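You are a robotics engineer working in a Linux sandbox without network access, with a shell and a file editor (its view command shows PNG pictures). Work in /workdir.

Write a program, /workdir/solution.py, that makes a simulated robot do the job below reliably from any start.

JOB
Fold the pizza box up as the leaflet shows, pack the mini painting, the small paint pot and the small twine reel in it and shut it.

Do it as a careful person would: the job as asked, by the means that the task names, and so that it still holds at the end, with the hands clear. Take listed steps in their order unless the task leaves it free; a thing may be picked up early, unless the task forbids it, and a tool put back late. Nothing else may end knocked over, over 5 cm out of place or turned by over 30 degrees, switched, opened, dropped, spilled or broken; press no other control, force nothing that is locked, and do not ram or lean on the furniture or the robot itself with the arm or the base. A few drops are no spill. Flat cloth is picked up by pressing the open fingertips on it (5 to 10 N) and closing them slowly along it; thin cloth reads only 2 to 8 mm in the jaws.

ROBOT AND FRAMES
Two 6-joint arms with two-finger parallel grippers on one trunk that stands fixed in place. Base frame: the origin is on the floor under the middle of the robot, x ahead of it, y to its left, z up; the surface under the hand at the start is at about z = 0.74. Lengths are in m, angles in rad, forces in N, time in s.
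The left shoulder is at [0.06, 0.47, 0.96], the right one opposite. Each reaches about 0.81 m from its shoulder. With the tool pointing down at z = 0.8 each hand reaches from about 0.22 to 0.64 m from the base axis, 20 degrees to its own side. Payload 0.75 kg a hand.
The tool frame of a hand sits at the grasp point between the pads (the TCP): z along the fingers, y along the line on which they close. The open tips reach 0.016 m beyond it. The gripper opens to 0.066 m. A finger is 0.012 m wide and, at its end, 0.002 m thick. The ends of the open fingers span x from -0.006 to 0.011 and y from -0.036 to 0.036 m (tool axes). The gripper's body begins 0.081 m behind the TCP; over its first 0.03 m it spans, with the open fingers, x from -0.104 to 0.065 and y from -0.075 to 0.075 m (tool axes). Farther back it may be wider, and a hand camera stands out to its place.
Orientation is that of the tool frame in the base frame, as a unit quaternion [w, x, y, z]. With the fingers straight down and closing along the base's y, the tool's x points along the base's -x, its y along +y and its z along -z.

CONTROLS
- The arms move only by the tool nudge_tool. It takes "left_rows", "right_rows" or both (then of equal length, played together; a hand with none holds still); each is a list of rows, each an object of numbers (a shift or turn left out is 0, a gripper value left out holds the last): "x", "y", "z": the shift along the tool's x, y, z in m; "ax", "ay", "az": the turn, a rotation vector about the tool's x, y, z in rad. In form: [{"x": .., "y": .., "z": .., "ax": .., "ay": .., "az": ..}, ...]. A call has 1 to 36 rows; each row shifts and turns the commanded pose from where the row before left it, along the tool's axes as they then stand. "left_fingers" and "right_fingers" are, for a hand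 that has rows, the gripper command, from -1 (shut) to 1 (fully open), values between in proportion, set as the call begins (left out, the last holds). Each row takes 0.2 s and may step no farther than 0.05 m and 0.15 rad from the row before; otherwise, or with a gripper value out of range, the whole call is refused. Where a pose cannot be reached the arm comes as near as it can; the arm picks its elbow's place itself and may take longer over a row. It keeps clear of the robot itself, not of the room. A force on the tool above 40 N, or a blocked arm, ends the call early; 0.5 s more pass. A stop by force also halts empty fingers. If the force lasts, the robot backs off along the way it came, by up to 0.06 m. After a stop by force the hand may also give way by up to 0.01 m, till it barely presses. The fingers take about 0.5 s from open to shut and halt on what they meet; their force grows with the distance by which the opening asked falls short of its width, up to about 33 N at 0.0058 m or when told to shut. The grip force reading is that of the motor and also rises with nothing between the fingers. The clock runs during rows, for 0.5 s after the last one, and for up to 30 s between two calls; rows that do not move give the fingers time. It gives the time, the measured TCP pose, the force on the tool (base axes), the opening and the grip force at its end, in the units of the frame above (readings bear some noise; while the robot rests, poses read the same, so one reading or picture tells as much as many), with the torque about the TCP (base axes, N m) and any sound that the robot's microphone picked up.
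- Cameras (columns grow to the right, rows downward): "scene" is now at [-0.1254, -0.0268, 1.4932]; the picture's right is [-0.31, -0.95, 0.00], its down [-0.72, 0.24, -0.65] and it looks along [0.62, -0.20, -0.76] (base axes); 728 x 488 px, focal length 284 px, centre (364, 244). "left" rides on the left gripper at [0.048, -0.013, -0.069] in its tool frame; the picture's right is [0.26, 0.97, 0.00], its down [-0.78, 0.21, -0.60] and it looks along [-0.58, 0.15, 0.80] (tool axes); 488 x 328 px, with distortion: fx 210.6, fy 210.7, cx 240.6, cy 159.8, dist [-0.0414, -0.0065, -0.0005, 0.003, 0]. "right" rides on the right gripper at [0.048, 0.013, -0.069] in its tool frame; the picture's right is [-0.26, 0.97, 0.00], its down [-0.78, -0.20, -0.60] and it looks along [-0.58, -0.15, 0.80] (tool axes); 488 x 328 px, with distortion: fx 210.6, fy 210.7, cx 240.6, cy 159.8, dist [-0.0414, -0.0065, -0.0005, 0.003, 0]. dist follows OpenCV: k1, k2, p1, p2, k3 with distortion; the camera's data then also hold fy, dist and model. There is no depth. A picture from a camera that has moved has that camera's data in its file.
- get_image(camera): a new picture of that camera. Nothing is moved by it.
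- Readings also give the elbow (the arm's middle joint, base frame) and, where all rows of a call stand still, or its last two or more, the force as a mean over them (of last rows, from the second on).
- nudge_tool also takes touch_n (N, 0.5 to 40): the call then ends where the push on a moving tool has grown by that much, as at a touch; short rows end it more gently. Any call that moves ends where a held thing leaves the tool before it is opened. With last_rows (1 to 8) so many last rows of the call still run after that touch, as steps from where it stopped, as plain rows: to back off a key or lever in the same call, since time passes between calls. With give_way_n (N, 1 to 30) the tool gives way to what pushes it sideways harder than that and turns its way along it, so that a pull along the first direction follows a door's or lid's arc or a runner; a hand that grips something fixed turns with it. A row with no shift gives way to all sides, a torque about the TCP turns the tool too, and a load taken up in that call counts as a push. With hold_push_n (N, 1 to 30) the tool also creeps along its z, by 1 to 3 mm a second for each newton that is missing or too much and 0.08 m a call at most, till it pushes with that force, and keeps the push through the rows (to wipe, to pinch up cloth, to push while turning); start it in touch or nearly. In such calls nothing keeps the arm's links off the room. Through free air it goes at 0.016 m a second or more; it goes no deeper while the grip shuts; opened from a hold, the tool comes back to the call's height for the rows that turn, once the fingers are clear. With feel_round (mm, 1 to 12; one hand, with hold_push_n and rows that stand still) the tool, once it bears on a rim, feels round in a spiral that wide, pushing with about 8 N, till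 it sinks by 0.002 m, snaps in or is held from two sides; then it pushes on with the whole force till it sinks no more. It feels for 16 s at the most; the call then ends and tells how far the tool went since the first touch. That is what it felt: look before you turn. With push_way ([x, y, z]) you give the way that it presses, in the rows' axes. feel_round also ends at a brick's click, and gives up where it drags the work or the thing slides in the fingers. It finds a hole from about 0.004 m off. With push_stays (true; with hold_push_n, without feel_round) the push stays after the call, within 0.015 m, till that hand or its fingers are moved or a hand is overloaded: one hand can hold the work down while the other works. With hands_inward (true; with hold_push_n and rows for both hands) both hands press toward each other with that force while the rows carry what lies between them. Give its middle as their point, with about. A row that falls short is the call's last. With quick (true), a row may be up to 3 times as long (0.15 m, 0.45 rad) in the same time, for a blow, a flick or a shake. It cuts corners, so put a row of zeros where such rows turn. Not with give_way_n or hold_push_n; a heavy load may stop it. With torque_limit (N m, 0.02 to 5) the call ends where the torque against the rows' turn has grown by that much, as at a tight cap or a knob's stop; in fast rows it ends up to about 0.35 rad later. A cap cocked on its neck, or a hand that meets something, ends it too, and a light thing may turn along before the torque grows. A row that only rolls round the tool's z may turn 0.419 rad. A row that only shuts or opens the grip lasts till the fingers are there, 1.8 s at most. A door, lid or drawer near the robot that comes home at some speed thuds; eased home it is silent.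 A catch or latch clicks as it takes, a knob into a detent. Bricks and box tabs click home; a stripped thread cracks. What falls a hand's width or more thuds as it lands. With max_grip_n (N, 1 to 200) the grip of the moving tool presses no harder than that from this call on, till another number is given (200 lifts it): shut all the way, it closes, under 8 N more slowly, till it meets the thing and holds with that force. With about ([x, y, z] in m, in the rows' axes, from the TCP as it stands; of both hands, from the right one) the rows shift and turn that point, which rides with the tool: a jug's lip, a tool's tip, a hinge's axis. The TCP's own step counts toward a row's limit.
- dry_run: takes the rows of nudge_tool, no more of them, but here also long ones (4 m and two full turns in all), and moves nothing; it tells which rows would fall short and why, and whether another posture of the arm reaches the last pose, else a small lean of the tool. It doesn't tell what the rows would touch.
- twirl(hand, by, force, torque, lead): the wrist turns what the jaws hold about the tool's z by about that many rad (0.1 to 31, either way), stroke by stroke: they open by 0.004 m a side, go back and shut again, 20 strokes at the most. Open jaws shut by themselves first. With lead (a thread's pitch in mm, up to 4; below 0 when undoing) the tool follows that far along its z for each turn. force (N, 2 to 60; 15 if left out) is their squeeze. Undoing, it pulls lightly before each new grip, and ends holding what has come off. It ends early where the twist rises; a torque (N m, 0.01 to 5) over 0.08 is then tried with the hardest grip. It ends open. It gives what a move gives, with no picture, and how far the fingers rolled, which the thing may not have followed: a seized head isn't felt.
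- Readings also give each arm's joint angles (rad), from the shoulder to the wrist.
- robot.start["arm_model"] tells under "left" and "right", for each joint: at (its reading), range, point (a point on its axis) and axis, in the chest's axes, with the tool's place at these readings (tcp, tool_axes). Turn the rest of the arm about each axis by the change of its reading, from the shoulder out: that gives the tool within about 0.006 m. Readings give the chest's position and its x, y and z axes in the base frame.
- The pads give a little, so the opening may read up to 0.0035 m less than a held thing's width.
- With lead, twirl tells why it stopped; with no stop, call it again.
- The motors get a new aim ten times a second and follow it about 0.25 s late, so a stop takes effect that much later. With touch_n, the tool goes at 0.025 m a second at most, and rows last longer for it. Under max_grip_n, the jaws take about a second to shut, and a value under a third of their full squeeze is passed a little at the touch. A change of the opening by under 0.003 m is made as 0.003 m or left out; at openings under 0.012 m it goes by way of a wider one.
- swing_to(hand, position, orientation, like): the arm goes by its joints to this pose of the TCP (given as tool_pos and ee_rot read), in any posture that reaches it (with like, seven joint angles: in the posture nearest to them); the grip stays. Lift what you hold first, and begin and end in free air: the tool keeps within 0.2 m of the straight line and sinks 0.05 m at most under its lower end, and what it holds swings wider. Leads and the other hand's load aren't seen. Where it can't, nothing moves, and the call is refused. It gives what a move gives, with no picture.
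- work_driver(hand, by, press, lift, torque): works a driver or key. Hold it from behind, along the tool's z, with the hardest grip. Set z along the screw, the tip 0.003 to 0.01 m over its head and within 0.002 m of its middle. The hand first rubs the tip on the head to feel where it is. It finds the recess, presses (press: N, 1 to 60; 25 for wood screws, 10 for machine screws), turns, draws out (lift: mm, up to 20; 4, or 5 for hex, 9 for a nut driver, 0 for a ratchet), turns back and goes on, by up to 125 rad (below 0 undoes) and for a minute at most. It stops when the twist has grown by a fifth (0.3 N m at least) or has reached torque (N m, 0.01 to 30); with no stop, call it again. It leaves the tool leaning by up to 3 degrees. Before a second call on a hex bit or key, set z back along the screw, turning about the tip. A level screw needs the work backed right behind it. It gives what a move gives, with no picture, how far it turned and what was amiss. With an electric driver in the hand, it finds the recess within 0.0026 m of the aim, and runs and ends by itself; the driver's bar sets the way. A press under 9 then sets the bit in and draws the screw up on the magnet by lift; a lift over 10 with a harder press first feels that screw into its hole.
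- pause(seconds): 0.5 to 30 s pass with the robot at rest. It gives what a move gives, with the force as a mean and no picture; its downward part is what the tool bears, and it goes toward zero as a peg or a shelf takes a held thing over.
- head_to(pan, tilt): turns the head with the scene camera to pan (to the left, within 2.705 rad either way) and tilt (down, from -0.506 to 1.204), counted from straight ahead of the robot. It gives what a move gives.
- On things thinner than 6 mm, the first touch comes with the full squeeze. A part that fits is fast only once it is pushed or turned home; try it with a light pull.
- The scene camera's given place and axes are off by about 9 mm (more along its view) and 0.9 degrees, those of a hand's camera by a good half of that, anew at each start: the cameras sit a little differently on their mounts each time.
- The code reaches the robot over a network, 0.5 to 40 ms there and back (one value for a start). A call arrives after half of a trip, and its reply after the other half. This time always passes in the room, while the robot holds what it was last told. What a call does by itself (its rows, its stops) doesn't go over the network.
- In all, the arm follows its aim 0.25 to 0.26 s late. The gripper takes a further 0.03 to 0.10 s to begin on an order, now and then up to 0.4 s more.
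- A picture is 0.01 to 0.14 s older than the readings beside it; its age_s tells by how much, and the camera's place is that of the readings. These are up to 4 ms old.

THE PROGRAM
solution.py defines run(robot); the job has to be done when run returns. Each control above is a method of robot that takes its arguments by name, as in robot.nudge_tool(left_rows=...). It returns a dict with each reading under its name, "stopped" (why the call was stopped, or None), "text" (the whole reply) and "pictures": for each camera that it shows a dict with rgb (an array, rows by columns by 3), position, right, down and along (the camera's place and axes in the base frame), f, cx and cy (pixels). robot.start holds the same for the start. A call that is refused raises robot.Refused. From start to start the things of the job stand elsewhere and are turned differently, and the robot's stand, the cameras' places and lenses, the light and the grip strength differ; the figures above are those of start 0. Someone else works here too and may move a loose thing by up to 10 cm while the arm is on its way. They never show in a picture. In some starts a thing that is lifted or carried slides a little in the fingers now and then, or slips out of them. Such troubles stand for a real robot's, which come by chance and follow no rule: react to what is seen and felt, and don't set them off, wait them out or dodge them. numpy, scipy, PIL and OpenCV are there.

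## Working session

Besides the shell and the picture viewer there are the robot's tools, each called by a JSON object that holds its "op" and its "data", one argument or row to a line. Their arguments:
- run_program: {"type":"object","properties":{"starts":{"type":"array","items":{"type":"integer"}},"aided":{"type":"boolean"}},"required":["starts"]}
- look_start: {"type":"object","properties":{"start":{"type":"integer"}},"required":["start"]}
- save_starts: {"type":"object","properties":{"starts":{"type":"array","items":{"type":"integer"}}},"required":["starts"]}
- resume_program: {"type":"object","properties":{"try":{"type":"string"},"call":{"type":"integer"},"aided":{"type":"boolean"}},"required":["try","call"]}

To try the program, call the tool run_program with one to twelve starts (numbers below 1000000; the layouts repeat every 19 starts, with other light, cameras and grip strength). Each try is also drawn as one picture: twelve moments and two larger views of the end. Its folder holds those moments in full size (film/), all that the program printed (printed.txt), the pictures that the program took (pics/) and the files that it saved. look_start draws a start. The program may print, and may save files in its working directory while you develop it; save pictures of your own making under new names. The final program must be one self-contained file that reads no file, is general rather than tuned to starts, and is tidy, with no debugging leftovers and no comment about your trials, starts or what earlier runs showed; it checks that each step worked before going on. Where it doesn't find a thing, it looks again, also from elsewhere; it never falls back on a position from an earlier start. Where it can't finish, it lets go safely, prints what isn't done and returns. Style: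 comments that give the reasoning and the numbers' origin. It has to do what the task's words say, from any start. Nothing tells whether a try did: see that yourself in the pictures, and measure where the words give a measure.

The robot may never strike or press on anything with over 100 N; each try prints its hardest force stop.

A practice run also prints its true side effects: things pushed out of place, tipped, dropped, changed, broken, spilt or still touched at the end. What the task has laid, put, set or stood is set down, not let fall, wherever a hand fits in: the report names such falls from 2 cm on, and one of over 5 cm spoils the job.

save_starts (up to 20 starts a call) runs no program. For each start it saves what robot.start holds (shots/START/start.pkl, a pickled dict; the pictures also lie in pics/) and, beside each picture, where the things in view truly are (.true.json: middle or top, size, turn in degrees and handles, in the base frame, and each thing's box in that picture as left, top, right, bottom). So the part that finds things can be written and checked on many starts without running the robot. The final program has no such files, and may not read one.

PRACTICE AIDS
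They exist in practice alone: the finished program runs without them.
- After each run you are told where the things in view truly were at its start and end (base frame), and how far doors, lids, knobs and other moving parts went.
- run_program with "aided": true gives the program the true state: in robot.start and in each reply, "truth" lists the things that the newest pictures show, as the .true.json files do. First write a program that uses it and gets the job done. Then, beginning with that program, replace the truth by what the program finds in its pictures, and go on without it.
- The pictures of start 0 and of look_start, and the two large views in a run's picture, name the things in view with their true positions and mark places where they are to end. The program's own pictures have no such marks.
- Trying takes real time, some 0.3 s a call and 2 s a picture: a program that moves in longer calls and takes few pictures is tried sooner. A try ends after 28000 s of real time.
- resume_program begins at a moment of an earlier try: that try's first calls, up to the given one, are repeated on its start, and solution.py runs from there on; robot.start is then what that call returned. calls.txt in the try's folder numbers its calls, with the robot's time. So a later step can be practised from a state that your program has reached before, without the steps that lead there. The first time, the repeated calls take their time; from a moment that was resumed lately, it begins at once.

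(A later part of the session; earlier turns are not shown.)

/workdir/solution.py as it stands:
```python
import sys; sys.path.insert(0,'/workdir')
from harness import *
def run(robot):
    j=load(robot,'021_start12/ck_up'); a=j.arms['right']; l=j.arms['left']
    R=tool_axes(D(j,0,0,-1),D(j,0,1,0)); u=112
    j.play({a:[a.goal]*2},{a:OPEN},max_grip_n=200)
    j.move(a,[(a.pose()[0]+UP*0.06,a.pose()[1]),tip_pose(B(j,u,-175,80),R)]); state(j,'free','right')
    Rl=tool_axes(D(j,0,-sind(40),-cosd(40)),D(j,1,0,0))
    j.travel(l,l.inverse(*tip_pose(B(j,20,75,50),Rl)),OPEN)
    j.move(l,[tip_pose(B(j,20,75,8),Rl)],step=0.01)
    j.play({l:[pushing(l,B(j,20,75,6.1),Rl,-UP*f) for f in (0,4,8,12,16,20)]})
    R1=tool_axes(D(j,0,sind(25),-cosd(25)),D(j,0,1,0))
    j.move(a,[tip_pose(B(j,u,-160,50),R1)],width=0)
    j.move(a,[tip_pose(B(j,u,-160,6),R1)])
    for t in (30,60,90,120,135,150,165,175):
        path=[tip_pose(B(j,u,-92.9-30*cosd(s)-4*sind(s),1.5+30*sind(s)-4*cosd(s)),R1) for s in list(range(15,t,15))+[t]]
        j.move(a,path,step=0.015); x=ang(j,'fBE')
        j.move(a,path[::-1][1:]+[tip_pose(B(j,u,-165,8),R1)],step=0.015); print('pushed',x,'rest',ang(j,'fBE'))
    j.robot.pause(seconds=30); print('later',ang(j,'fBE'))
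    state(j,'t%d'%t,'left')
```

```bash
cd /workdir; ls; wc -l src/*.py harness.py solution.py; cat src/a_base.py
```

```text
__pycache__
bl.py
bl2.py
core.py
dev.py
harness.py
mk.py
pics
rig.py
runs
shots
solution.py
src
start0
t1.py
t2.py
t3.py
t4.py
t5.py
t6.py
t7.py
t8.py
tg.py
tk.py
tmp
tr.py
  142 src/a_base.py
  248 src/b_arm.py
  265 src/c_blank.py
   72 src/e_job.py
   84 harness.py
   20 solution.py
  831 total
import itertools

import cv2
import numpy as np
from scipy.ndimage import map_coordinates
from scipy.optimize import least_squares
from scipy.spatial.transform import Rotation

MM = 0.001
TABLE = 0.74                    # height of the table top (given)
CARD = 0.003                    # thickness of the card
HANDS = ("left", "right")
UP = np.array([0.0, 0.0, 1.0])


class Stuck(Exception):
    """A step could not be done; the message says which."""


# ---------------------------------------------------------------- geometry

def unit(v):
    v = np.asarray(v, float)
    return v / (np.linalg.norm(v, axis=-1, keepdims=True) + 1e-12)


def rot(v):
    """Rotation matrix of a rotation vector."""
    return cv2.Rodrigues(np.array(v, float))[0]


def rotvec(R):
    return Rotation.from_matrix(R).as_rotvec()


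def rot_z(a):
    c, s = np.cos(a), np.sin(a)
    return np.array([[c, -s, 0], [s, c, 0], [0, 0, 1.0]])


def rot_y(a):
    c, s = np.cos(a), np.sin(a)
    return np.array([[c, 0, s], [0, 1.0, 0], [-s, 0, c]])


def wrap(a):
    return (a + np.pi) % (2 * np.pi) - np.pi


def sind(a):
    return np.sin(np.radians(a))


def cosd(a):
    return np.cos(np.radians(a))


def tool_axes(along, closing):
    """Orientation of a tool whose fingers point `along` and close on `closing`."""
    z = unit(along)
    y = unit(closing - z * np.dot(closing, z))
    return np.column_stack([np.cross(y, z), y, z])


DOWN = tool_axes(-UP, np.array([0.0, 1.0, 0.0]))


# ---------------------------------------------------------------- cameras

class Camera:
    """Pinhole camera with lens distortion; R's columns are right, down and along."""

    def __init__(self, R, t, lens):
        self.R, self.t, self.lens = R, t, lens

    @staticmethod
    def of(picture):
        axes = np.array([picture["right"], picture["down"], picture["along"]], float).T
        u, _, vt = np.linalg.svd(axes)
        lens = (picture["f"], picture.get("fy", picture["f"]), picture["cx"], picture["cy"],
                *picture.get("dist", np.zeros(5)))
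        return Camera(u @ vt, np.array(picture["position"], float), lens)

    def moved(self, x):
        """The camera shifted by x[:3] and turned by the rotation vector x[3:]."""
        return Camera(rot(x[3:]) @ self.R, self.t + x[:3], self.lens)

    def carried(self, p, R):
        """The camera, given in a frame, as seen from outside that frame (p, R)."""
        return Camera(R @ self.R, p + R @ self.t, self.lens)

    def depth(self, points):
        return (points - self.t) @ self.R[:, 2]

    def project(self, points):
        fx, fy, cx, cy, k1, k2, p1, p2, k3 = self.lens
        q = (np.asarray(points, float) - self.t) @ self.R
        z = np.maximum(q[..., 2], 1e-3)
        x, y = q[..., 0] / z, q[..., 1] / z
        r2 = np.minimum(x * x + y * y, 3.0)     # beyond this the lens polynomial folds back
        g = 1 + r2 * (k1 + r2 * (k2 + r2 * k3))
        return np.stack([fx * (x * g + 2 * p1 * x * y + p2 * (r2 + 2 * x * x)) + cx,
                         fy * (y * g + 2 * p2 * x * y + p1 * (r2 + 2 * y * y)) + cy], -1)

    def rays(self, pixels):
        fx, fy, cx, cy = self.lens[:4]
        K = np.array([[fx, 0, cx], [0, fy, cy], [0, 0, 1.0]])
        pixels = np.asarray(pixels, float).reshape(-1, 1, 2)
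        xy = cv2.undistortPoints(pixels, K, np.array(self.lens[4:], float))[:, 0]
        return np.column_stack([xy, np.ones(len(xy))]) @ self.R.T

    def on_level(self, pixels, z):
        """Where the pixels' rays meet the level plane at height z."""
        d = self.rays(pixels)
        return self.t + d * ((z - self.t[2]) / np.minimum(d[:, 2], -1e-3))[:, None]


def level_view(image, camera, xs, ys, z):
    """The picture resampled on the grid xs (rows) by ys (columns) at height z; NaN off the picture."""
    X, Y = np.meshgrid(xs, ys, indexing="ij")
    at = camera.project(np.stack([X, Y, np.full_like(X, z)], -1)).astype(np.float32)
    return cv2.remap(image.astype(np.float32), at[..., 0], at[..., 1], cv2.INTER_LINEAR,
                     borderMode=cv2.BORDER_CONSTANT, borderValue=(np.nan,) * 3)


def profiles(image, at, tangent, normal, steps):
    """Image values across edges: one row an edge point, averaged over 3 px along the edge."""
    xy = at[:, None] + normal[:, None] * steps[None, :, None]
    return sum(map_coordinates(image, [xy[..., 1] + k * tangent[:, 1:], xy[..., 0] + k * tangent[:, :1]],
                               order=1, mode="nearest") for k in (-1, 0, 1)) / 3


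def peaks(score, steps):
    """Place (to a fraction of a step) and height of each row's highest true peak."""
    inner = score[:, 1:-1]
    is_peak = (inner >= score[:, :-2]) & (inner >= score[:, 2:]) & (score[:, :-2] > 0) & (score[:, 2:] > 0)
    heights = np.where(is_peak, inner, 0)
    i = heights.argmax(1) + 1
    rows = np.arange(len(i))
    a, b, c = score[rows, i - 1], score[rows, i], score[rows, i + 1]
    fraction = np.clip(0.5 * (a - c) / np.minimum(a - 2 * b + c, -1e-9), -1, 1)
    return steps[i] + fraction * (steps[1] - steps[0]), heights[rows, i - 1]
```

```bash
cd /workdir; cat src/b_arm.py
```

```text
# ---------------------------------------------------------------- the arms

# Link lengths and joint ranges, read off robot.start["arm_model"] with all joints turned to 0.
UPPER_ARM = np.array([0.0595, 0.0, 0.3])
FOREARM = 0.3
WRIST_TO_TCP = 0.1997
JOINT_LOW = np.array([-3.054, -1.815, 0.035, -3.054, -1.832, -3.054])
JOINT_HIGH = np.array([3.054, 1.221, 3.106, 3.054, 2.199, 3.054])
STIFFNESS = np.array([50.0, 290.0, 240.0, 78.0, 45.0, 15.0])   # N m/rad, from pressing on the table
OPEN = 0.066                    # widest opening (given)
TIP = np.array([0.0027, 0.0, 0.017])    # middle of the fingertips in the tool frame

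# The three straight edges of a finger's outline in its hand's picture (tool frame, y counted
# from the finger's pad), triangulated from pictures at several openings: the outer edge, the tip
# and the inner edge.
FINGER_EDGES = np.array([[[14.88, 17.51, -20.0], [7.54, 2.41, 15.86]],
                         [[7.54, 0.10, 15.86], [-2.18, 0.10, 15.89]],
                         [[-2.18, 0.10, 15.89], [-14.98, 3.60, -20.0]]]) * MM


def finger_outline(width):
    """Points on both fingers' outlines, their edges' directions and the fingers' sides."""
    points, directions, sides = [], [], []
    for side in (1, -1):
        mirror = np.array([1, side, 1])
        for (a, b), n in zip(FINGER_EDGES, (10, 6, 10)):
            for s in np.linspace(0.15, 0.85, n):
                points.append((a + (b - a) * s) * mirror + [0, side * width / 2, 0])
                directions.append(unit(b - a) * mirror)
                sides.append(side)
    return np.array(points), np.array(directions), np.array(sides)


class Arm:
    """Kinematics of one arm, with the errors of its readings once they have been measured.

    Joints are counted waist, shoulder, elbow, forearm roll, wrist pitch, tool roll, all
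    right-handed (the left arm's readings count its rolls the other way round)."""

    def __init__(self, name, start):
        self.name = name
        self.sign = 1 if name == "right" else -1
        self.shoulder = np.array([0.06, -0.47 * self.sign, 0.96])
        self.offsets = np.zeros(6)      # true joint angles less their readings
        self.mount = np.zeros(6)        # the camera's true place on the hand less the given one
        self.read(start)
        p, R = self.forward(self.joints)
        seen = Camera.of(start["pictures"][name])
        self.given_camera = Camera(R.T @ seen.R, R.T @ (seen.t - p), seen.lens)
        self.aim = self.joints.copy()   # the joint angles last commanded
        self.goal = self.joints.copy()  # the true joint angles last asked for
        self.heading = np.zeros(6)      # the way each joint last turned
        self.trim = np.zeros(6)         # lag seen beyond what lag() foretells
        self.strain = np.zeros(6)       # what the command adds in order to push

    def read(self, reply):
        j = reply[self.name + "_joint angles"]
        s = self.sign
        self.joints = np.array([s * j[0], j[1], j[3], s * j[4], j[5], s * j[6]])
        # The position is read five times finer than the joints' rounding gives it: use that.
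        missing = np.array(reply[self.name + "_tool_pos"]) - self.forward(self.joints)[0]
        self.joints[:3] += np.linalg.lstsq(self.jacobian(self.joints)[:, :3], missing, rcond=0.05)[0]
        self.width = reply[self.name + "_width"]

    def frames(self, q):
        waist = rot_z(q[0])
        upper = waist @ rot_y(q[1])
        fore = upper @ rot_y(q[2])
        elbow = self.shoulder + upper @ UPPER_ARM
        wrist = elbow + fore[:, 2] * FOREARM
        rolled = fore @ rot_z(q[3])
        hand = rolled @ rot_y(q[4]) @ rot_z(q[5])
        axes = np.array([UP, waist[:, 1], waist[:, 1], fore[:, 2], rolled[:, 1], hand[:, 2]])
        pivots = np.array([self.shoulder, self.shoulder, elbow, wrist, wrist, wrist])
        return wrist + hand[:, 2] * WRIST_TO_TCP, hand, axes, pivots

    def forward(self, q):
        return self.frames(q)[:2]

    def jacobian(self, q, point=np.zeros(3)):
        p, R, axes, pivots = self.frames(q)
        return np.cross(axes, p + R @ point - pivots).T

    def inverse(self, p, R):
        """True joint angles (elbow up, wrist bent down) for a tool pose, or None out of reach."""
        w = p - R[:, 2] * WRIST_TO_TCP - self.shoulder
        a, b = np.linalg.norm(UPPER_ARM), FOREARM
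        cosine = (w @ w - a * a - b * b) / (2 * a * b)
        if abs(cosine) >= 1:
            return None
        bend = np.arccos(cosine)
        crank = np.arctan2(UPPER_ARM[0], UPPER_ARM[2])
        waist = np.arctan2(w[1], w[0])
        shoulder = (np.arctan2(np.hypot(w[0], w[1]), w[2])
                    - np.arctan2(b * np.sin(bend), a + b * np.cos(bend)) - crank)
        elbow = bend + crank
        M = (rot_z(waist) @ rot_y(shoulder + elbow)).T @ R
        return np.array([waist, shoulder, elbow, np.arctan2(M[1, 2], M[0, 2]),
                         np.arccos(np.clip(M[2, 2], -1, 1)), np.arctan2(M[2, 1], -M[2, 0])])

    def ease(self, q):
        """How far (rad) a posture is from the joints' stops, a straight elbow and a straight wrist."""
        if q is None:
            return -1.0
        q = q - self.offsets
        return min((q - JOINT_LOW).min(), (JOINT_HIGH - q).min(), q[2] - 0.45, q[4] - 0.2)

    def pose(self):
        """Where the tool truly is."""
        return self.forward(self.joints + self.offsets)

    def camera(self, joints):
        return self.given_camera.moved(self.mount).carried(*self.forward(joints + self.offsets))

    def lag(self, q, heading):
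        """By how much the command has to lead the joints, as measured over a few hundred moves.

        Friction holds each joint back by a fixed angle; shoulder and elbow also sag and rub
        more the more weight they carry."""
        p, _, _, pivots = self.frames(q)
        out = np.hypot(*(np.array([pivots[2], pivots[3], p]) - self.shoulder)[:, :2].T)
        load = out @ [6.9, 7.8, 3.4]    # N m at the shoulder, from the links' weights
        sag = np.array([0, -0.0028 * load, -0.0053, 0, -0.001, 0])
        rub = np.array([0.0024, 0.0055 + 0.0012 * load, 0.0072, 0.0033, 0.0037, 0.003])
        return sag + rub * heading


def hand_hull(width):
    """Points on the hand's outside (tool frame), from its given size and from side pictures."""
    points = []
    for z, x0, x1, thick in ((16, -2, 8, 2.4), (-2, -9, 11, 10), (-20, -15, 15, 17.5), (-45, -20, 34, 24),
                             (-75, -20, 34, 24)):
        points += [(x, s * (width / MM / 2 + t), z) for x in (x0, x1) for s in (1, -1) for t in (0, thick)]
    points += itertools.product((-22, 22), (-75, -35, 35, 75), (-81, -111))     # rail
    points += itertools.product((-104, -65), (-25, 25), (-81, -135))            # housing at its back
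    points += itertools.product((40, 65), (-25, 25), (-58, -85))                # camera
    points += itertools.product((-32, 32), (-32, 32), (-150, -190, -230))       # wrist
    return np.array(points) * MM


def between(start, end, step=0.02, turn=0.1):
    """Poses along a straight move, at most `step` m and `turn` rad apart, without the first."""
    (p0, R0), (p1, R1) = start, end
    way = rotvec(R1 @ R0.T)
    n = int(max(1, np.ceil(np.linalg.norm(p1 - p0) / step), np.ceil(np.linalg.norm(way) / turn)))
    return [(p0 + (p1 - p0) * i / n, rot(way * i / n) @ R0) for i in range(1, n + 1)]


class Hands:
    """Moves the true tools, by turning wished poses into rows for nudge_tool."""

    def __init__(self, robot):
        self.robot = robot
        self.arms = {name: Arm(name, robot.start) for name in HANDS}
        self.heard = ""

    def note(self, reply):
        for arm in self.arms.values():
            arm.read(reply)
        self.heard += reply["text"]
        return reply

    def shot(self, name):
        picture = self.robot.get_image(camera=name)["pictures"][name]
        arm = self.arms.get(name)
        return Shot(name, picture, arm.joints.copy(), arm.width) if arm else Shot(name, picture)

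    def swing(self, arm, p, R):
        """The one move to an absolute pose: afterwards the commanded pose is known exactly."""
        x, y, z, w = Rotation.from_matrix(R).as_quat()
        q = arm.inverse(p, R)
        like = [arm.sign * q[0], q[1], 0.0, q[2], arm.sign * q[3], q[4], arm.sign * q[5]]
        self.note(self.robot.swing_to(hand=arm.name, position=p.tolist(), orientation=[w, x, y, z],
                                      like=[float(a) for a in like]))
        arm.aim, arm.goal, arm.trim = q, arm.joints + arm.offsets, np.zeros(6)

    def rows(self, arm, postures):
        """Rows that take the true joints through the postures, one list for each posture."""
        p0, R0 = arm.forward(arm.aim)
        groups = []
        for q in postures:
            q, strain = q if isinstance(q, tuple) else (q, np.zeros(6))
            turn = q + strain - arm.goal - arm.strain
            arm.strain = strain
            arm.heading = np.where(np.abs(turn) > 0.0008, np.sign(turn), arm.heading)
            arm.trim *= np.exp(-np.abs(turn).max() / 0.5)       # what was seen holds only nearby
            arm.goal = q
            arm.aim = q + strain - arm.offsets + arm.lag(q, arm.heading) + arm.trim
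            groups.append([])
            for p, R in between((p0, R0), arm.forward(arm.aim), 0.048, 0.145):
                values = np.r_[R0.T @ (p - p0), rotvec(R0.T @ R)]
                groups[-1].append(dict(zip(("x", "y", "z", "ax", "ay", "az"), values.tolist())))
                p0, R0 = p, R
        return groups

    def play(self, postures, widths=None, **options):
        """Plays {arm: true postures} together, in step; widths are openings set at the start."""
        groups = {arm: self.rows(arm, qs) for arm, qs in postures.items()}
        rows = {arm: [] for arm in groups}
        for together in itertools.zip_longest(*groups.values(), fillvalue=[]):
            n = max(len(group) for group in together)
            for arm, group in zip(groups, together):
                rows[arm] += group + [{}] * (n - len(group))
        count = len(next(iter(rows.values())))
        fingers = {arm.name + "_fingers": float(np.clip(2 * w / OPEN - 1, -1, 1))
                   for arm, w in (widths or {}).items()}
        for first in range(0, count, 36):
            part = {arm.name + "_rows": r[first:first + 36] for arm, r in rows.items()}
            reply = self.note(self.robot.nudge_tool(**part, **fingers, **options))
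            if reply["stopped"]:
                # The command now lies about where the arm stands.
                for arm in groups:
                    arm.aim, arm.goal = arm.joints.copy(), arm.joints + arm.offsets
                    arm.trim, arm.heading = np.zeros(6), np.zeros(6)
                return False
        return True

    def postures(self, arm, poses, step=0.02, turn=0.1):
        """True postures along straight moves through the poses."""
        path, last = [], arm.forward(arm.goal)
        for pose in poses:
            path += between(last, pose, step, turn)
            last = pose
        postures = [arm.inverse(*pose) for pose in path]
        if any(q is None for q in postures):
            raise Stuck("the %s arm does not reach" % arm.name)
        return postures

    def move(self, arm, poses, width=None, step=0.02, turn=0.1, **options):
        """Straight moves through the poses, `step` m and `turn` rad a row."""
        widths = None if width is None else {arm: width}
        return self.play({arm: self.postures(arm, poses, step, turn)}, widths, **options)

    def settle(self, arm, within=0.0008, tries=4):
        """Takes out what the hand still lacks of its goal. Only for a hand that touches nothing."""
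        goal = arm.goal
        for _ in range(tries):
            if np.linalg.norm(arm.pose()[0] - arm.forward(goal)[0]) < within:
                break
            arm.goal = arm.joints + arm.offsets
            arm.trim = np.clip(arm.aim - arm.joints - arm.lag(goal, arm.heading), -0.012, 0.012)
            self.play({arm: [goal]})

    def grip(self, arm, width, **options):
        """Sets the opening and gives the fingers the second that they may need."""
        return self.play({arm: [arm.goal] * 3}, {arm: width}, **options)
```

```bash
cd /workdir; cat harness.py; cat src/e_job.py; cat solution.py
```

```text
"""dev helpers: call counting, checkpoints, truth printing"""
import pickle, os, numpy as np, cv2
from core import *
np.set_printoptions(precision=1,suppress=True,linewidth=200)
class Spy:
    def __init__(s,robot,n=0): s.r=robot; s.n=n; s.start=robot.start; s.Refused=robot.Refused; s.truth={t['name']:t for t in robot.start.get('truth',[])}; s.fresh={}; s.pics=[]
    def __getattr__(s,k):
        def f(**kw):
            s.n+=1
            r=getattr(s.r,k)(**kw)
            if k!='get_image': s.last=r
            if k=='get_image':
                s.fresh={t['name']:t for t in r.get('truth',[])}; s.truth.update(s.fresh)
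            if r['stopped']: print('   [%d] STOPPED'%s.n,r['stopped'])
            for l in r['text'].split('\n'):
                if any(w in l.lower() for w in ('sound','click','thud','hear','short','slip','left the')): print('   [%d]'%s.n,l[:200])
            return r
        return f
def save(job,name):
    r=job.robot; job.robot=None
    pickle.dump((r.n,job.__dict__),open(f'ck_{name}.pkl','wb')); job.robot=r
    print('CHECKPOINT',name,'call',r.n)
def load(robot,path,cls=None):
    n,d=pickle.load(open('/workdir/runs/'+path+'.pkl','rb'))
    j=(cls or Job).__new__(cls or Job); j.__dict__.update(d); j.robot=Spy(robot,n)
    for a in j.arms.values(): a.__dict__.setdefault('strain',np.zeros(6))
    return j
SHORT={'left side':'fS','right side':'nS','left front ear':'fFE','right front ear':'nFE','left back ear':'fBE','right back ear':'nBE','front wall':'F','wall top':'T','inner wall':'I','back wall':'B','lid':'L','left lid wing':'fW','right lid wing':'nW','lid flap':'P'}
def state(job,tag='',cam='scene',keep=True):
    r=job.robot.get_image(camera=cam); T=job.robot.fresh
    s=' '.join('%s=%.0f'%(v,T['pizza box '+k]['now']) for k,v in SHORT.items() if 'pizza box '+k in T and abs(T['pizza box '+k]['now'])>0.9)
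    b=T.get('pizza box')
    print(f'[{job.robot.n}]',tag,'|',s,'|',(b['centre'],(b['yaw']+360)%360-180,b['tilt']) if b else '')
    if keep: keep_pic(job,r['pictures'][cam],tag,cam)
    return T
def keep_pic(job,p,tag,cam):
    im=p['rgb'][...,::-1].copy()
    if cam=='scene':
        c=Camera.of(p).project(np.array([job.place[0],job.place[1]-0.05,0.79])); k=p['f']*0.4
        M=np.array([[k/244,0,c[0]-k],[0,k/244,c[1]-k*328/488]])
        im=cv2.warpAffine(im,M,(488,328),flags=cv2.INTER_CUBIC|cv2.WARP_INVERSE_MAP)
    else: im=im[::-1,::-1].copy()
    cv2.putText(im,tag,(4,16),0,0.55,(0,0,255),2)
    job.robot.pics.append(im); P=job.robot.pics[-16:]; w=4 if len(P)>6 else 3
    P=P+[im*0]*(-len(P)%w)
    cv2.imwrite('sheet.png',np.vstack([np.hstack(P[i:i+w]) for i in range(0,len(P),w)]))

def B(j,u,v,h): return rot_z(j.place[2])@np.array([u,v,h])*MM+[j.place[0],j.place[1],TABLE]
def D(j,*d): return rot_z(j.place[2])@np.array(d,float)
def inB(j,p): return rot_z(j.place[2]).T@(p-[j.place[0],j.place[1],TABLE])/MM
def tip_pose(p,R,w=0,s=0): return (p-R@(TIP+[0,s*w/2,0]),R)
def tips(j,a):
    p,R=a.pose(); return [inB(j,p+R@(TIP+[0,s*a.width/2,0])) for s in (1,-1)]
def rep(j,a,tag=''):
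    L=j.robot.last; t=tips(j,a)
    print(f'[{j.robot.n}]',tag,'tips',t[0],t[1],'w %.1f'%(a.width*1e3),'F',rot_z(j.place[2]).T@np.array(L[a.name+'_contact_force']),'grip',L[a.name+'_grip_force'],'dq',(a.aim-a.joints)*1e3)
def observe(j,a,eye,target,tilt=None):
    d=unit(target-eye); h=unit([d[0],d[1],0]); el=np.arcsin(-d[2])
    side=np.cross(UP,h); e=el+0.63
    R=tool_axes(h*np.cos(e)-UP*np.sin(e),side)
    q=a.inverse(eye-R@a.given_camera.t,R)
    j.travel(a,q,OPEN)

_play=Hands.play
def _logged(self,postures,widths=None,**o):
    ok=_play(self,postures,widths,**o); L=self.robot.last
    if ok and 'out of reach' not in L['text'] and 'hold_push_n' not in o and not getattr(self.robot,'lost',0):
        with open('log.txt','a') as f:
            for a in postures: f.write(' '.join(map(str,[a.sign,*a.aim,*a.joints,*L[a.name+'_contact_force'],*L[a.name+'_ft_torque'],*a.heading]))+'\n')
    else: self.robot.lost=1
    return ok

_ga=Spy.__getattr__
Spy.lost=0

def pushing(a,p,R,F,w=0,s=0):
    q=a.inverse(*tip_pose(p,R,w,s))
    return q,(a.jacobian(q,TIP+[0,s*w/2,0]).T@F)/STIFFNESS
def ang(j,k,cam='scene'):
    inv={v:n for n,v in SHORT.items()}
    for c in (cam,'scene','right','left'):
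        j.robot.get_image(camera=c); t=j.robot.fresh.get('pizza box '+inv[k])
        if t: return t['now']
    return np.nan


# ---------------------------------------------------------------- the job

PARK = {"left": np.array([0.28, 0.50, 1.03]), "right": np.array([0.28, -0.55, 1.03])}


class Job(Hands):

    def survey_postures(self, arm, count):
        """Postures, as unlike as can be, from which the arm's camera sees much of the blank."""
        outline = flat_in_room(self.place, FLAT_POINTS[~FLAT_CREASES])
        found = []
        for turn, lean, way, x, y, z in itertools.product(
                np.radians(range(-120, 121, 60)), (0.15, 0.55), np.radians(range(0, 360, 60)),
                (0.31, 0.38), self.place[1] + np.array([-0.12, 0.04, 0.2]), (0.84, 0.9)):
            p = np.array([x, y, z])
            R = rot(lean * np.array([np.cos(way), np.sin(way), 0])) @ rot_z(turn) @ DOWN
            q = arm.inverse(p, R)
            hull = hand_hull(OPEN) @ R.T + p
            # The leaflet stands no nearer than x = 0.46 and leans back; the base plate ends at 0.2.
            clear = (hull[:, 0] < 0.44 + 0.3 * (hull[:, 2] - TABLE)).all() and hull[:, 0].min() > 0.22
            if arm.ease(q) < 0.1 or abs(q[3]) > 1.0 or not clear:
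                continue
            camera = arm.given_camera.carried(p, R)
            at = camera.project(outline)
            # The fingers fill the picture's lower corners.
            lowest = np.where(np.abs(at[:, 0] - 240) < 80, 310, 130)
            seen = (at > 10).all(1) & (at[:, 0] < 478) & (at[:, 1] < lowest)
            found.append((np.sum(seen / np.linalg.norm(outline - camera.t, axis=1)), q))
        found.sort(key=lambda entry: -entry[0])
        good = [q for _, q in found[:max(count * 4, len(found) // 4)]]
        chosen = good[:1]
        while len(chosen) < min(count, len(good)):
            chosen.append(max(good, key=lambda q: min(np.linalg.norm((q - c) * [2, 1, 1, 2, 2, 0.5])
                                                      for c in chosen)))
        return sorted(chosen, key=lambda q: q[5])

    def travel(self, arm, q, width=None):
        """By the joints to a posture in free air."""
        n = int(max(1, np.ceil(np.abs((q - arm.goal) / [1, 1, 1, 1.6, 1.6, 2]).max() / 0.06)))
        path = [arm.goal + (q - arm.goal) * i / n for i in range(1, n + 1)]
        return self.play({arm: path + [q]}, None if width is None else {arm: width})

    def survey(self):
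        """Finds the blank, and measures on it the errors of the cameras and the joint readings."""
        for arm in self.arms.values():
            self.swing(arm, PARK[arm.name], DOWN)
        above = self.shot("scene")
        self.place, _ = find_blank(above, above.given)
        camera, _ = fit_camera_to_blank(above, above.given, self.place, (6, 3, 2))
        self.scene_error = np.r_[camera.t - above.given.t, rotvec(camera.R @ above.given.R.T)]
        views = []
        for arm in (self.arms["right"], self.arms["left"]):
            shots = []
            for q in self.survey_postures(arm, 7):
                self.travel(arm, q)
                shots.append(self.shot(arm.name))
            self.travel(arm, arm.inverse(PARK[arm.name], DOWN))
            arm.mount = fit_mount(arm, shots)
            for shot in shots:
                camera = arm.camera(shot.joints)
                fits = [fit_camera_to_blank(shot, camera.moved(np.r_[0, 0, 0, 0, 0, turn]), self.place,
                                            (30, 16, 8, 4, 2)) for turn in (0, -0.07, 0.07)]
                camera, agree = max(fits, key=lambda fit: fit[1])
                print(arm.name, agree, end="; ")
                if agree > 80:
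                    views.append((shot, (camera, self.place)))
        self.scene_error, self.place, error = calibrate(self.arms, above, self.scene_error, self.place, views)
        for arm in self.arms.values():
            arm.goal = arm.joints + arm.offsets
        print("calibrated", error)
import sys; sys.path.insert(0,'/workdir')
from harness import *
def run(robot):
    j=load(robot,'021_start12/ck_up'); a=j.arms['right']; l=j.arms['left']
    R=tool_axes(D(j,0,0,-1),D(j,0,1,0)); u=112
    j.play({a:[a.goal]*2},{a:OPEN},max_grip_n=200)
    j.move(a,[(a.pose()[0]+UP*0.06,a.pose()[1]),tip_pose(B(j,u,-175,80),R)]); state(j,'free','right')
    Rl=tool_axes(D(j,0,-sind(40),-cosd(40)),D(j,1,0,0))
    j.travel(l,l.inverse(*tip_pose(B(j,20,75,50),Rl)),OPEN)
    j.move(l,[tip_pose(B(j,20,75,8),Rl)],step=0.01)
    j.play({l:[pushing(l,B(j,20,75,6.1),Rl,-UP*f) for f in (0,4,8,12,16,20)]})
    R1=tool_axes(D(j,0,sind(25),-cosd(25)),D(j,0,1,0))
    j.move(a,[tip_pose(B(j,u,-160,50),R1)],width=0)
    j.move(a,[tip_pose(B(j,u,-160,6),R1)])
    for t in (30,60,90,120,135,150,165,175):
        path=[tip_pose(B(j,u,-92.9-30*cosd(s)-4*sind(s),1.5+30*sind(s)-4*cosd(s)),R1) for s in list(range(15,t,15))+[t]]
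        j.move(a,path,step=0.015); x=ang(j,'fBE')
        j.move(a,path[::-1][1:]+[tip_pose(B(j,u,-165,8),R1)],step=0.015); print('pushed',x,'rest',ang(j,'fBE'))
    j.robot.pause(seconds=30); print('later',ang(j,'fBE'))
    state(j,'t%d'%t,'left')
```

```bash
cd /workdir; cat src/c_blank.py; ls start0 start0/pics pics runs; cat mk.py
```

```text
# ---------------------------------------------------------------- the box

# The blank's panels in mm, measured on hand-camera pictures of the flat blank. The box's frame
# lies in the middle of its bottom: v (its y) points to the front wall, u (its x) to the side
# that is far from the robot. Each entry: parent, two points of the crease (walking from the
# first to the second, the panel lies to the left), outline.
def _panels():
    def whole(half):
        return half + [(-u, v) for u, v in reversed(half)]

    panels = {
        "bottom": (None, None, whole([(91.7, 96.4), (91.7, -96.4)])),
        "front": ("bottom", ((-90, 96.4), (90, 96.4)), whole([(92.7, 144.6), (92.7, 96.4)])),
        "top": ("front", ((-90, 144.6), (90, 144.6)), whole([(88.7, 150.6), (88.9, 144.6)])),
        "inner": ("top", ((-90, 150.6), (90, 150.6)),
                  whole([(34.5, 198.3), (34.5, 201.2), (67.5, 201.2), (67.5, 198.3), (86.2, 198.3),
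                         (88.7, 150.6)])),
        "back": ("bottom", ((90, -96.4), (-90, -96.4)), whole([(92.0, -96.4), (92.0, -144.4)])),
        "lid": ("back", ((90, -144.4), (-90, -144.4)), whole([(87.0, -144.4), (87.0, -327.4)])),
        "flap": ("lid", ((90, -327.4), (-90, -327.4)), whole([(82.5, -327.4), (70.6, -367.6)])),
    }
    far = {
        "side": ("bottom", ((91.7, 90), (91.7, -90)),
                 [(91.7, 92.9), (139.6, 92.9), (139.6, -92.9), (91.7, -92.9)]),
        "front ear": ("side", ((90, 92.9), (140, 92.9)),
                      [(94.8, 92.9), (94.8, 153.7), (128, 153.7), (137.8, 134.5), (137.8, 92.9)]),
        "back ear": ("side", ((140, -92.9), (90, -92.9)),
                     [(137.7, -92.9), (137.7, -128.6), (127.8, -148.2), (94.8, -148.2), (94.8, -92.9)]),
        "wing": ("lid", ((87, -150), (87, -320)),
                 [(87, -150.4), (98.4, -154.5), (111, -166.5), (120, -180), (127, -194.4), (127, -305.3),
                  (87, -321.4)]),
    }
    for name, (parent, crease, outline) in far.items():
        for end, s in (("far ", 1), ("near ", -1)):
            panels[end + name] = (end + parent if parent in far else parent,
                                  [(s * u, v) for u, v in crease][::s],
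                                  [(s * u, v) for u, v in outline][::s])
    return panels


PANELS = _panels()


def flat_features():
    """Sample points on the flat blank's upper face: along its outline and along its creases.

    Returns points, directions in which the card lies to the right, and which are creases."""
    outlines = [np.array(outline, np.float32) for _, _, outline in PANELS.values()]
    points, directions, creases = [], [], []

    def covered(q):
        return any(cv2.pointPolygonTest(o, (float(q[0]), float(q[1])), False) >= 0 for o in outlines)

    def walk(a, b):
        length = np.linalg.norm(b - a)
        return [a + (b - a) * s / length for s in np.arange(3, length - 2, 4)], unit(b - a)

    for outline in outlines:
        for a, b in zip(outline, np.roll(outline, -1, 0)):
            spots, d = walk(a, b)
            out = np.array([-d[1], d[0]])
            for q in spots:
                if not any(covered(q + out * k) for k in (1, 3, 5, 7)):
                    points.append(q), directions.append(d), creases.append(False)
    for name, (_, crease, _) in PANELS.items():
        if name not in ("bottom", "top", "inner"):      # the roll's two creases blur into one
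            spots, d = walk(*np.array(crease, float))
            out = np.array([-d[1], d[0]])
            for q in spots:
                at_slot = name == "front" and 28 < abs(q[0]) < 73
                if not at_slot and all(covered(q + 4 * e) for e in (d, -d, out, -out)):
                    points.append(q), directions.append(d), creases.append(True)
    lift = lambda a: np.column_stack([a, np.zeros(len(a))])
    return lift(np.array(points) * MM), lift(np.array(directions)), np.array(creases)


FLAT_POINTS, FLAT_DIRECTIONS, FLAT_CREASES = flat_features()


def flat_in_room(place, points):
    """Points of the flat blank's upper face in the base frame; place is (x, y, turn)."""
    return points @ rot_z(place[2]).T + [place[0], place[1], TABLE + CARD]


class Shot:
    """A picture, with its colours scaled so that the bare table reads (1, 1, 1)."""

    def __init__(self, name, picture, joints=None, width=None):
        self.name, self.joints, self.width = name, joints, width
        self.given = Camera.of(picture)
        raw = np.asarray(picture["rgb"], np.float32)
        self.rgb = raw / self.table_colour(raw)
        smooth = cv2.GaussianBlur(self.rgb, (0, 0), 0.65)
        self.light = smooth.mean(-1)
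        self.brown = smooth[..., 0] - smooth[..., 2]    # card about 0.3, table 0, fingers 0

    def table_colour(self, raw):
        # Of the bright pixels that look onto the work area, the table's are the least brown
        # ones but for the bluish tray, which is darker.
        rows, cols = np.mgrid[2:raw.shape[0]:6, 2:raw.shape[1]:6].reshape(2, -1)
        spots = self.given.on_level(np.column_stack([cols, rows]), TABLE)
        seen = raw[rows, cols]
        near = (spots[:, 0] > 0.15) & (spots[:, 0] < 0.75) & (np.abs(spots[:, 1] + 0.1) < 0.6)
        seen = seen[near] if near.sum() > 100 else seen
        seen = seen[seen.mean(1) > 0.7 * np.percentile(seen.mean(1), 90)]
        tint = np.log((seen[:, 0] + 1) / (seen[:, 2] + 1))
        return np.median(seen[tint < np.percentile(tint, 10) + 0.12], 0) + 1


def find_blank(shot, camera):
    """Rough place of the flat blank, by matching its shape on a top view. Also how well it fits."""
    cell = 0.004
    xs, ys = np.arange(-0.2, 1.0, cell), np.arange(-0.95, 0.65, cell)
    view = level_view(shot.rgb, camera, xs, ys, TABLE + CARD)
    with np.errstate(invalid="ignore", divide="ignore"):
        green, blue = view[..., 1] / view[..., 0], view[..., 2] / view[..., 0]
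        lit = view.mean(-1) > 0.45
        card = lit & (blue > 0.5) & (blue < 0.84) & (green > 0.72) & (green < 0.93)
        votes = card.astype(np.float32) - (lit & (blue > 0.9))      # dark or unseen cells abstain
    half = 105
    best = (-np.inf, None)
    for turn in np.radians(np.arange(-60, 61, 2)):
        shape = np.zeros((2 * half + 1,) * 2, np.uint8)
        for _, _, outline in PANELS.values():
            corners = np.array(outline) * MM @ rot_z(turn)[:2, :2].T / cell + half
            cv2.fillPoly(shape, [np.round(corners[:, ::-1] * 16).astype(np.int32)], 1, shift=4)
        ring = cv2.dilate(shape, np.ones((7, 7), np.uint8)) - shape
        score = cv2.matchTemplate(votes, shape.astype(np.float32) - ring, cv2.TM_CCORR) / shape.sum()
        i, j = np.unravel_index(score.argmax(), score.shape)
        if score[i, j] > best[0]:
            best = (score[i, j], np.array([xs[i + half], ys[j + half], turn]))
    return best[1], best[0]


def edge_frames(camera, points, directions):
    """Pixels of edge points, with each edge's direction and normal in the picture."""
    at = camera.project(points)
    tangent = unit(camera.project(points + directions * MM) - at)
    return at, tangent, np.column_stack([tangent[:, 1], -tangent[:, 0]])


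def in_picture(shot, at, margin=3):
    rows, cols = shot.light.shape
    return ((at > margin) & (at < np.array([cols, rows]) - 1 - margin)).all(-1)


def match_flat(shot, camera, place, reach):
    """Finds the flat blank's outline and creases within `reach` px of where they are expected.

    Returns the model points found, the pixels where they lie and the edges' normals there."""
    points = flat_in_room(place, FLAT_POINTS)
    at, tangent, normal = edge_frames(camera, points, FLAT_DIRECTIONS @ rot_z(place[2]).T)
    use = in_picture(shot, at) & (camera.depth(points) > 0.02)
    if reach > 8 or shot.name == "scene":       # creases are faint: trust them only when close
        use &= ~FLAT_CREASES
    at, tangent, normal, crease = at[use], tangent[use], normal[use], FLAT_CREASES[use]
    steps = np.arange(-reach - 4, reach + 4.1, 0.5)
    brown = profiles(shot.brown, at, tangent, normal, steps)
    light = profiles(shot.light, at, tangent, normal, steps)
    flanks = np.minimum(light[:, :-16], light[:, 16:])
    outline = brown[:, 6:-10] - brown[:, 10:-6]
    valley = 3 * (flanks - light[:, 8:-8]) * (np.minimum(brown[:, :-16], brown[:, 16:]) > 0.13)
    shift, height = peaks(np.where(crease[:, None], valley, outline) * (flanks > 0.4), steps[8:-8])
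    found = height > 0.07
    return FLAT_POINTS[use][found], (at + normal * shift[:, None])[found], normal[found]


def match_fingers(shot, camera, reach):
    """Finds the hand's own fingers (dark on light); camera is given in the tool frame."""
    points, directions, sides = finger_outline(shot.width)
    at, tangent, normal = edge_frames(camera, points, directions)
    normal = -normal * sides[:, None]
    steps = np.arange(-reach - 2, reach + 2.1, 0.5)
    light = profiles(shot.light, at, tangent, normal, steps)
    shift, height = peaks((light[:, 6:-2] - light[:, 2:-6]) * (light[:, :-8] < 0.45), steps[4:-4])
    found = height > 0.12
    return points[found], (at + normal * shift[:, None])[found], normal[found]


def misfit(camera, points, pixels, normals):
    return ((camera.project(points) - pixels) * normals).sum(1)


def robust_fit(residuals, start, scale, steps=12):
    """Gauss-Newton steps with Cauchy weights. residuals(x) gives (measurements, priors)."""
    x = np.array(start, float)
    for _ in range(steps):
        r, prior = residuals(x)
        weights = np.r_[1 / np.sqrt(1 + (r / scale) ** 2), np.ones(len(prior))]
        now = np.r_[r, prior]
        J = np.column_stack([np.concatenate(residuals(x + d)) - now for d in np.eye(len(x)) * 1e-5]) / 1e-5
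        step = np.linalg.lstsq(J * weights[:, None], -now * weights, rcond=None)[0]
        x += step
        if np.abs(step).max() < 2e-5:
            break
    return x


def fit_camera_to_blank(shot, camera, place, reaches):
    """The camera's pose as the flat blank shows it, and the number of edge points that agree."""
    for reach in reaches:
        points, pixels, normals = match_flat(shot, camera, place, reach)
        points = flat_in_room(place, points)
        spread = np.r_[[0.02] * 3, [0.1] * 3] / max(1, reach / 4)
        camera = camera.moved(robust_fit(
            lambda x: (misfit(camera.moved(x), points, pixels, normals), x / spread),
            np.zeros(6), max(0.4, reach / 6), 6))
    return camera, int((np.abs(misfit(camera, points, pixels, normals)) < 0.7).sum())


def fit_mount(arm, shots):
    """Where the hand's camera sits, as the fingers in its pictures show it."""
    best = (-1, None)
    for dx, dy in ((0, 0), (5, 0), (-5, 0), (0, 5), (0, -5)):
        x = np.array([dx, dy, 0, 0, 0, 0]) * MM
        for reach in (20, 10, 5, 2):
            found = [match_fingers(s, arm.given_camera.moved(x), reach) for s in shots]
            found = [np.concatenate(part) for part in zip(*found)]
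            x = robust_fit(lambda x: (misfit(arm.given_camera.moved(x), *found), x / MOUNT_SPREAD),
                           x, max(0.4, reach / 6), 6)
        agree = int((np.abs(misfit(arm.given_camera.moved(x), *found)) < 0.7).sum())
        if agree > best[0]:
            best = (agree, x)
    return best[1]


# Expected errors (given: about 9 mm and 0.9 degrees for the scene camera, half of that for a
# hand's, 2 to 6 degrees for the hand), per pixel of misfit.
SCENE_SPREAD = np.r_[[0.009] * 3, [0.016] * 3]
MOUNT_SPREAD = SCENE_SPREAD * 0.6
JOINT_SPREAD = np.array([0.03, 0.015, 0.015, 0.06, 0.06, 0.06])


def calibrate(arms, scene_shot, scene_error, place, hand_shots):
    """Fits the blank's place, the scene camera and both arms' errors to all pictures at once.

    hand_shots holds (shot, camera as the blank shows it). Sets the arms' errors and returns
    the scene camera's error and the blank's place."""
    used = [arm for arm in arms.values() if any(s.name == arm.name for s, _ in hand_shots)]
    views = [(s, match_flat(s, camera, at, 2)) for s, (camera, at) in hand_shots]
    fingers = {arm.name: [np.concatenate(part) for part in zip(*[
        match_fingers(s, arm.given_camera.moved(arm.mount), 2)
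        for s, _ in hand_shots if s.name == arm.name])] for arm in used}
    from_above = match_flat(scene_shot, scene_shot.given.moved(scene_error), place, 2)

    def residuals(x):
        place, scene = x[:3], x[3:9]
        r = [misfit(scene_shot.given.moved(scene), flat_in_room(place, from_above[0]), *from_above[1:])]
        prior = [scene / SCENE_SPREAD]
        for arm, own in zip(used, x[9:].reshape(-1, 12)):
            arm.offsets, arm.mount = own[:6], own[6:]
            r.append(2 * misfit(arm.given_camera.moved(arm.mount), *fingers[arm.name]))
            prior += [arm.offsets / JOINT_SPREAD, arm.mount / MOUNT_SPREAD]
        # Each picture's points share the play of the joints, so they count as far fewer.
        r += [0.4 * misfit(arms[s.name].camera(s.joints), flat_in_room(place, points[::2]),
                           pixels[::2], normals[::2]) for s, (points, pixels, normals) in views]
        return np.concatenate(r), np.concatenate(prior)

    x = np.concatenate([place, scene_error] + [np.r_[arm.offsets, arm.mount] for arm in used])
    for scale in (5, 0.6):
        x = robust_fit(residuals, x, scale, 5)
    error = np.median(np.abs(residuals(x)[0]))
    return x[3:9], x[:3], error
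pics:

runs:
002_start11
003_start0
004_start0
005_start10
005_start12
005_start13
006_start12
007_start12
008_start12
009_start12
010_start12
011_start12
012_start12
013_start12
014_start12
015_start12
016_start12
017_start12
018_start12
019_start12
020_start12
021_start12
022_start12
023_start12
024_start12

start0:
pics

start0/pics:
000_left.json
000_left.png
000_right.json
000_right.png
000_scene.json
000_scene.png
import glob
open('core.py','w').write(''.join(open(f).read() for f in sorted(glob.glob('src/*.py'))))
```

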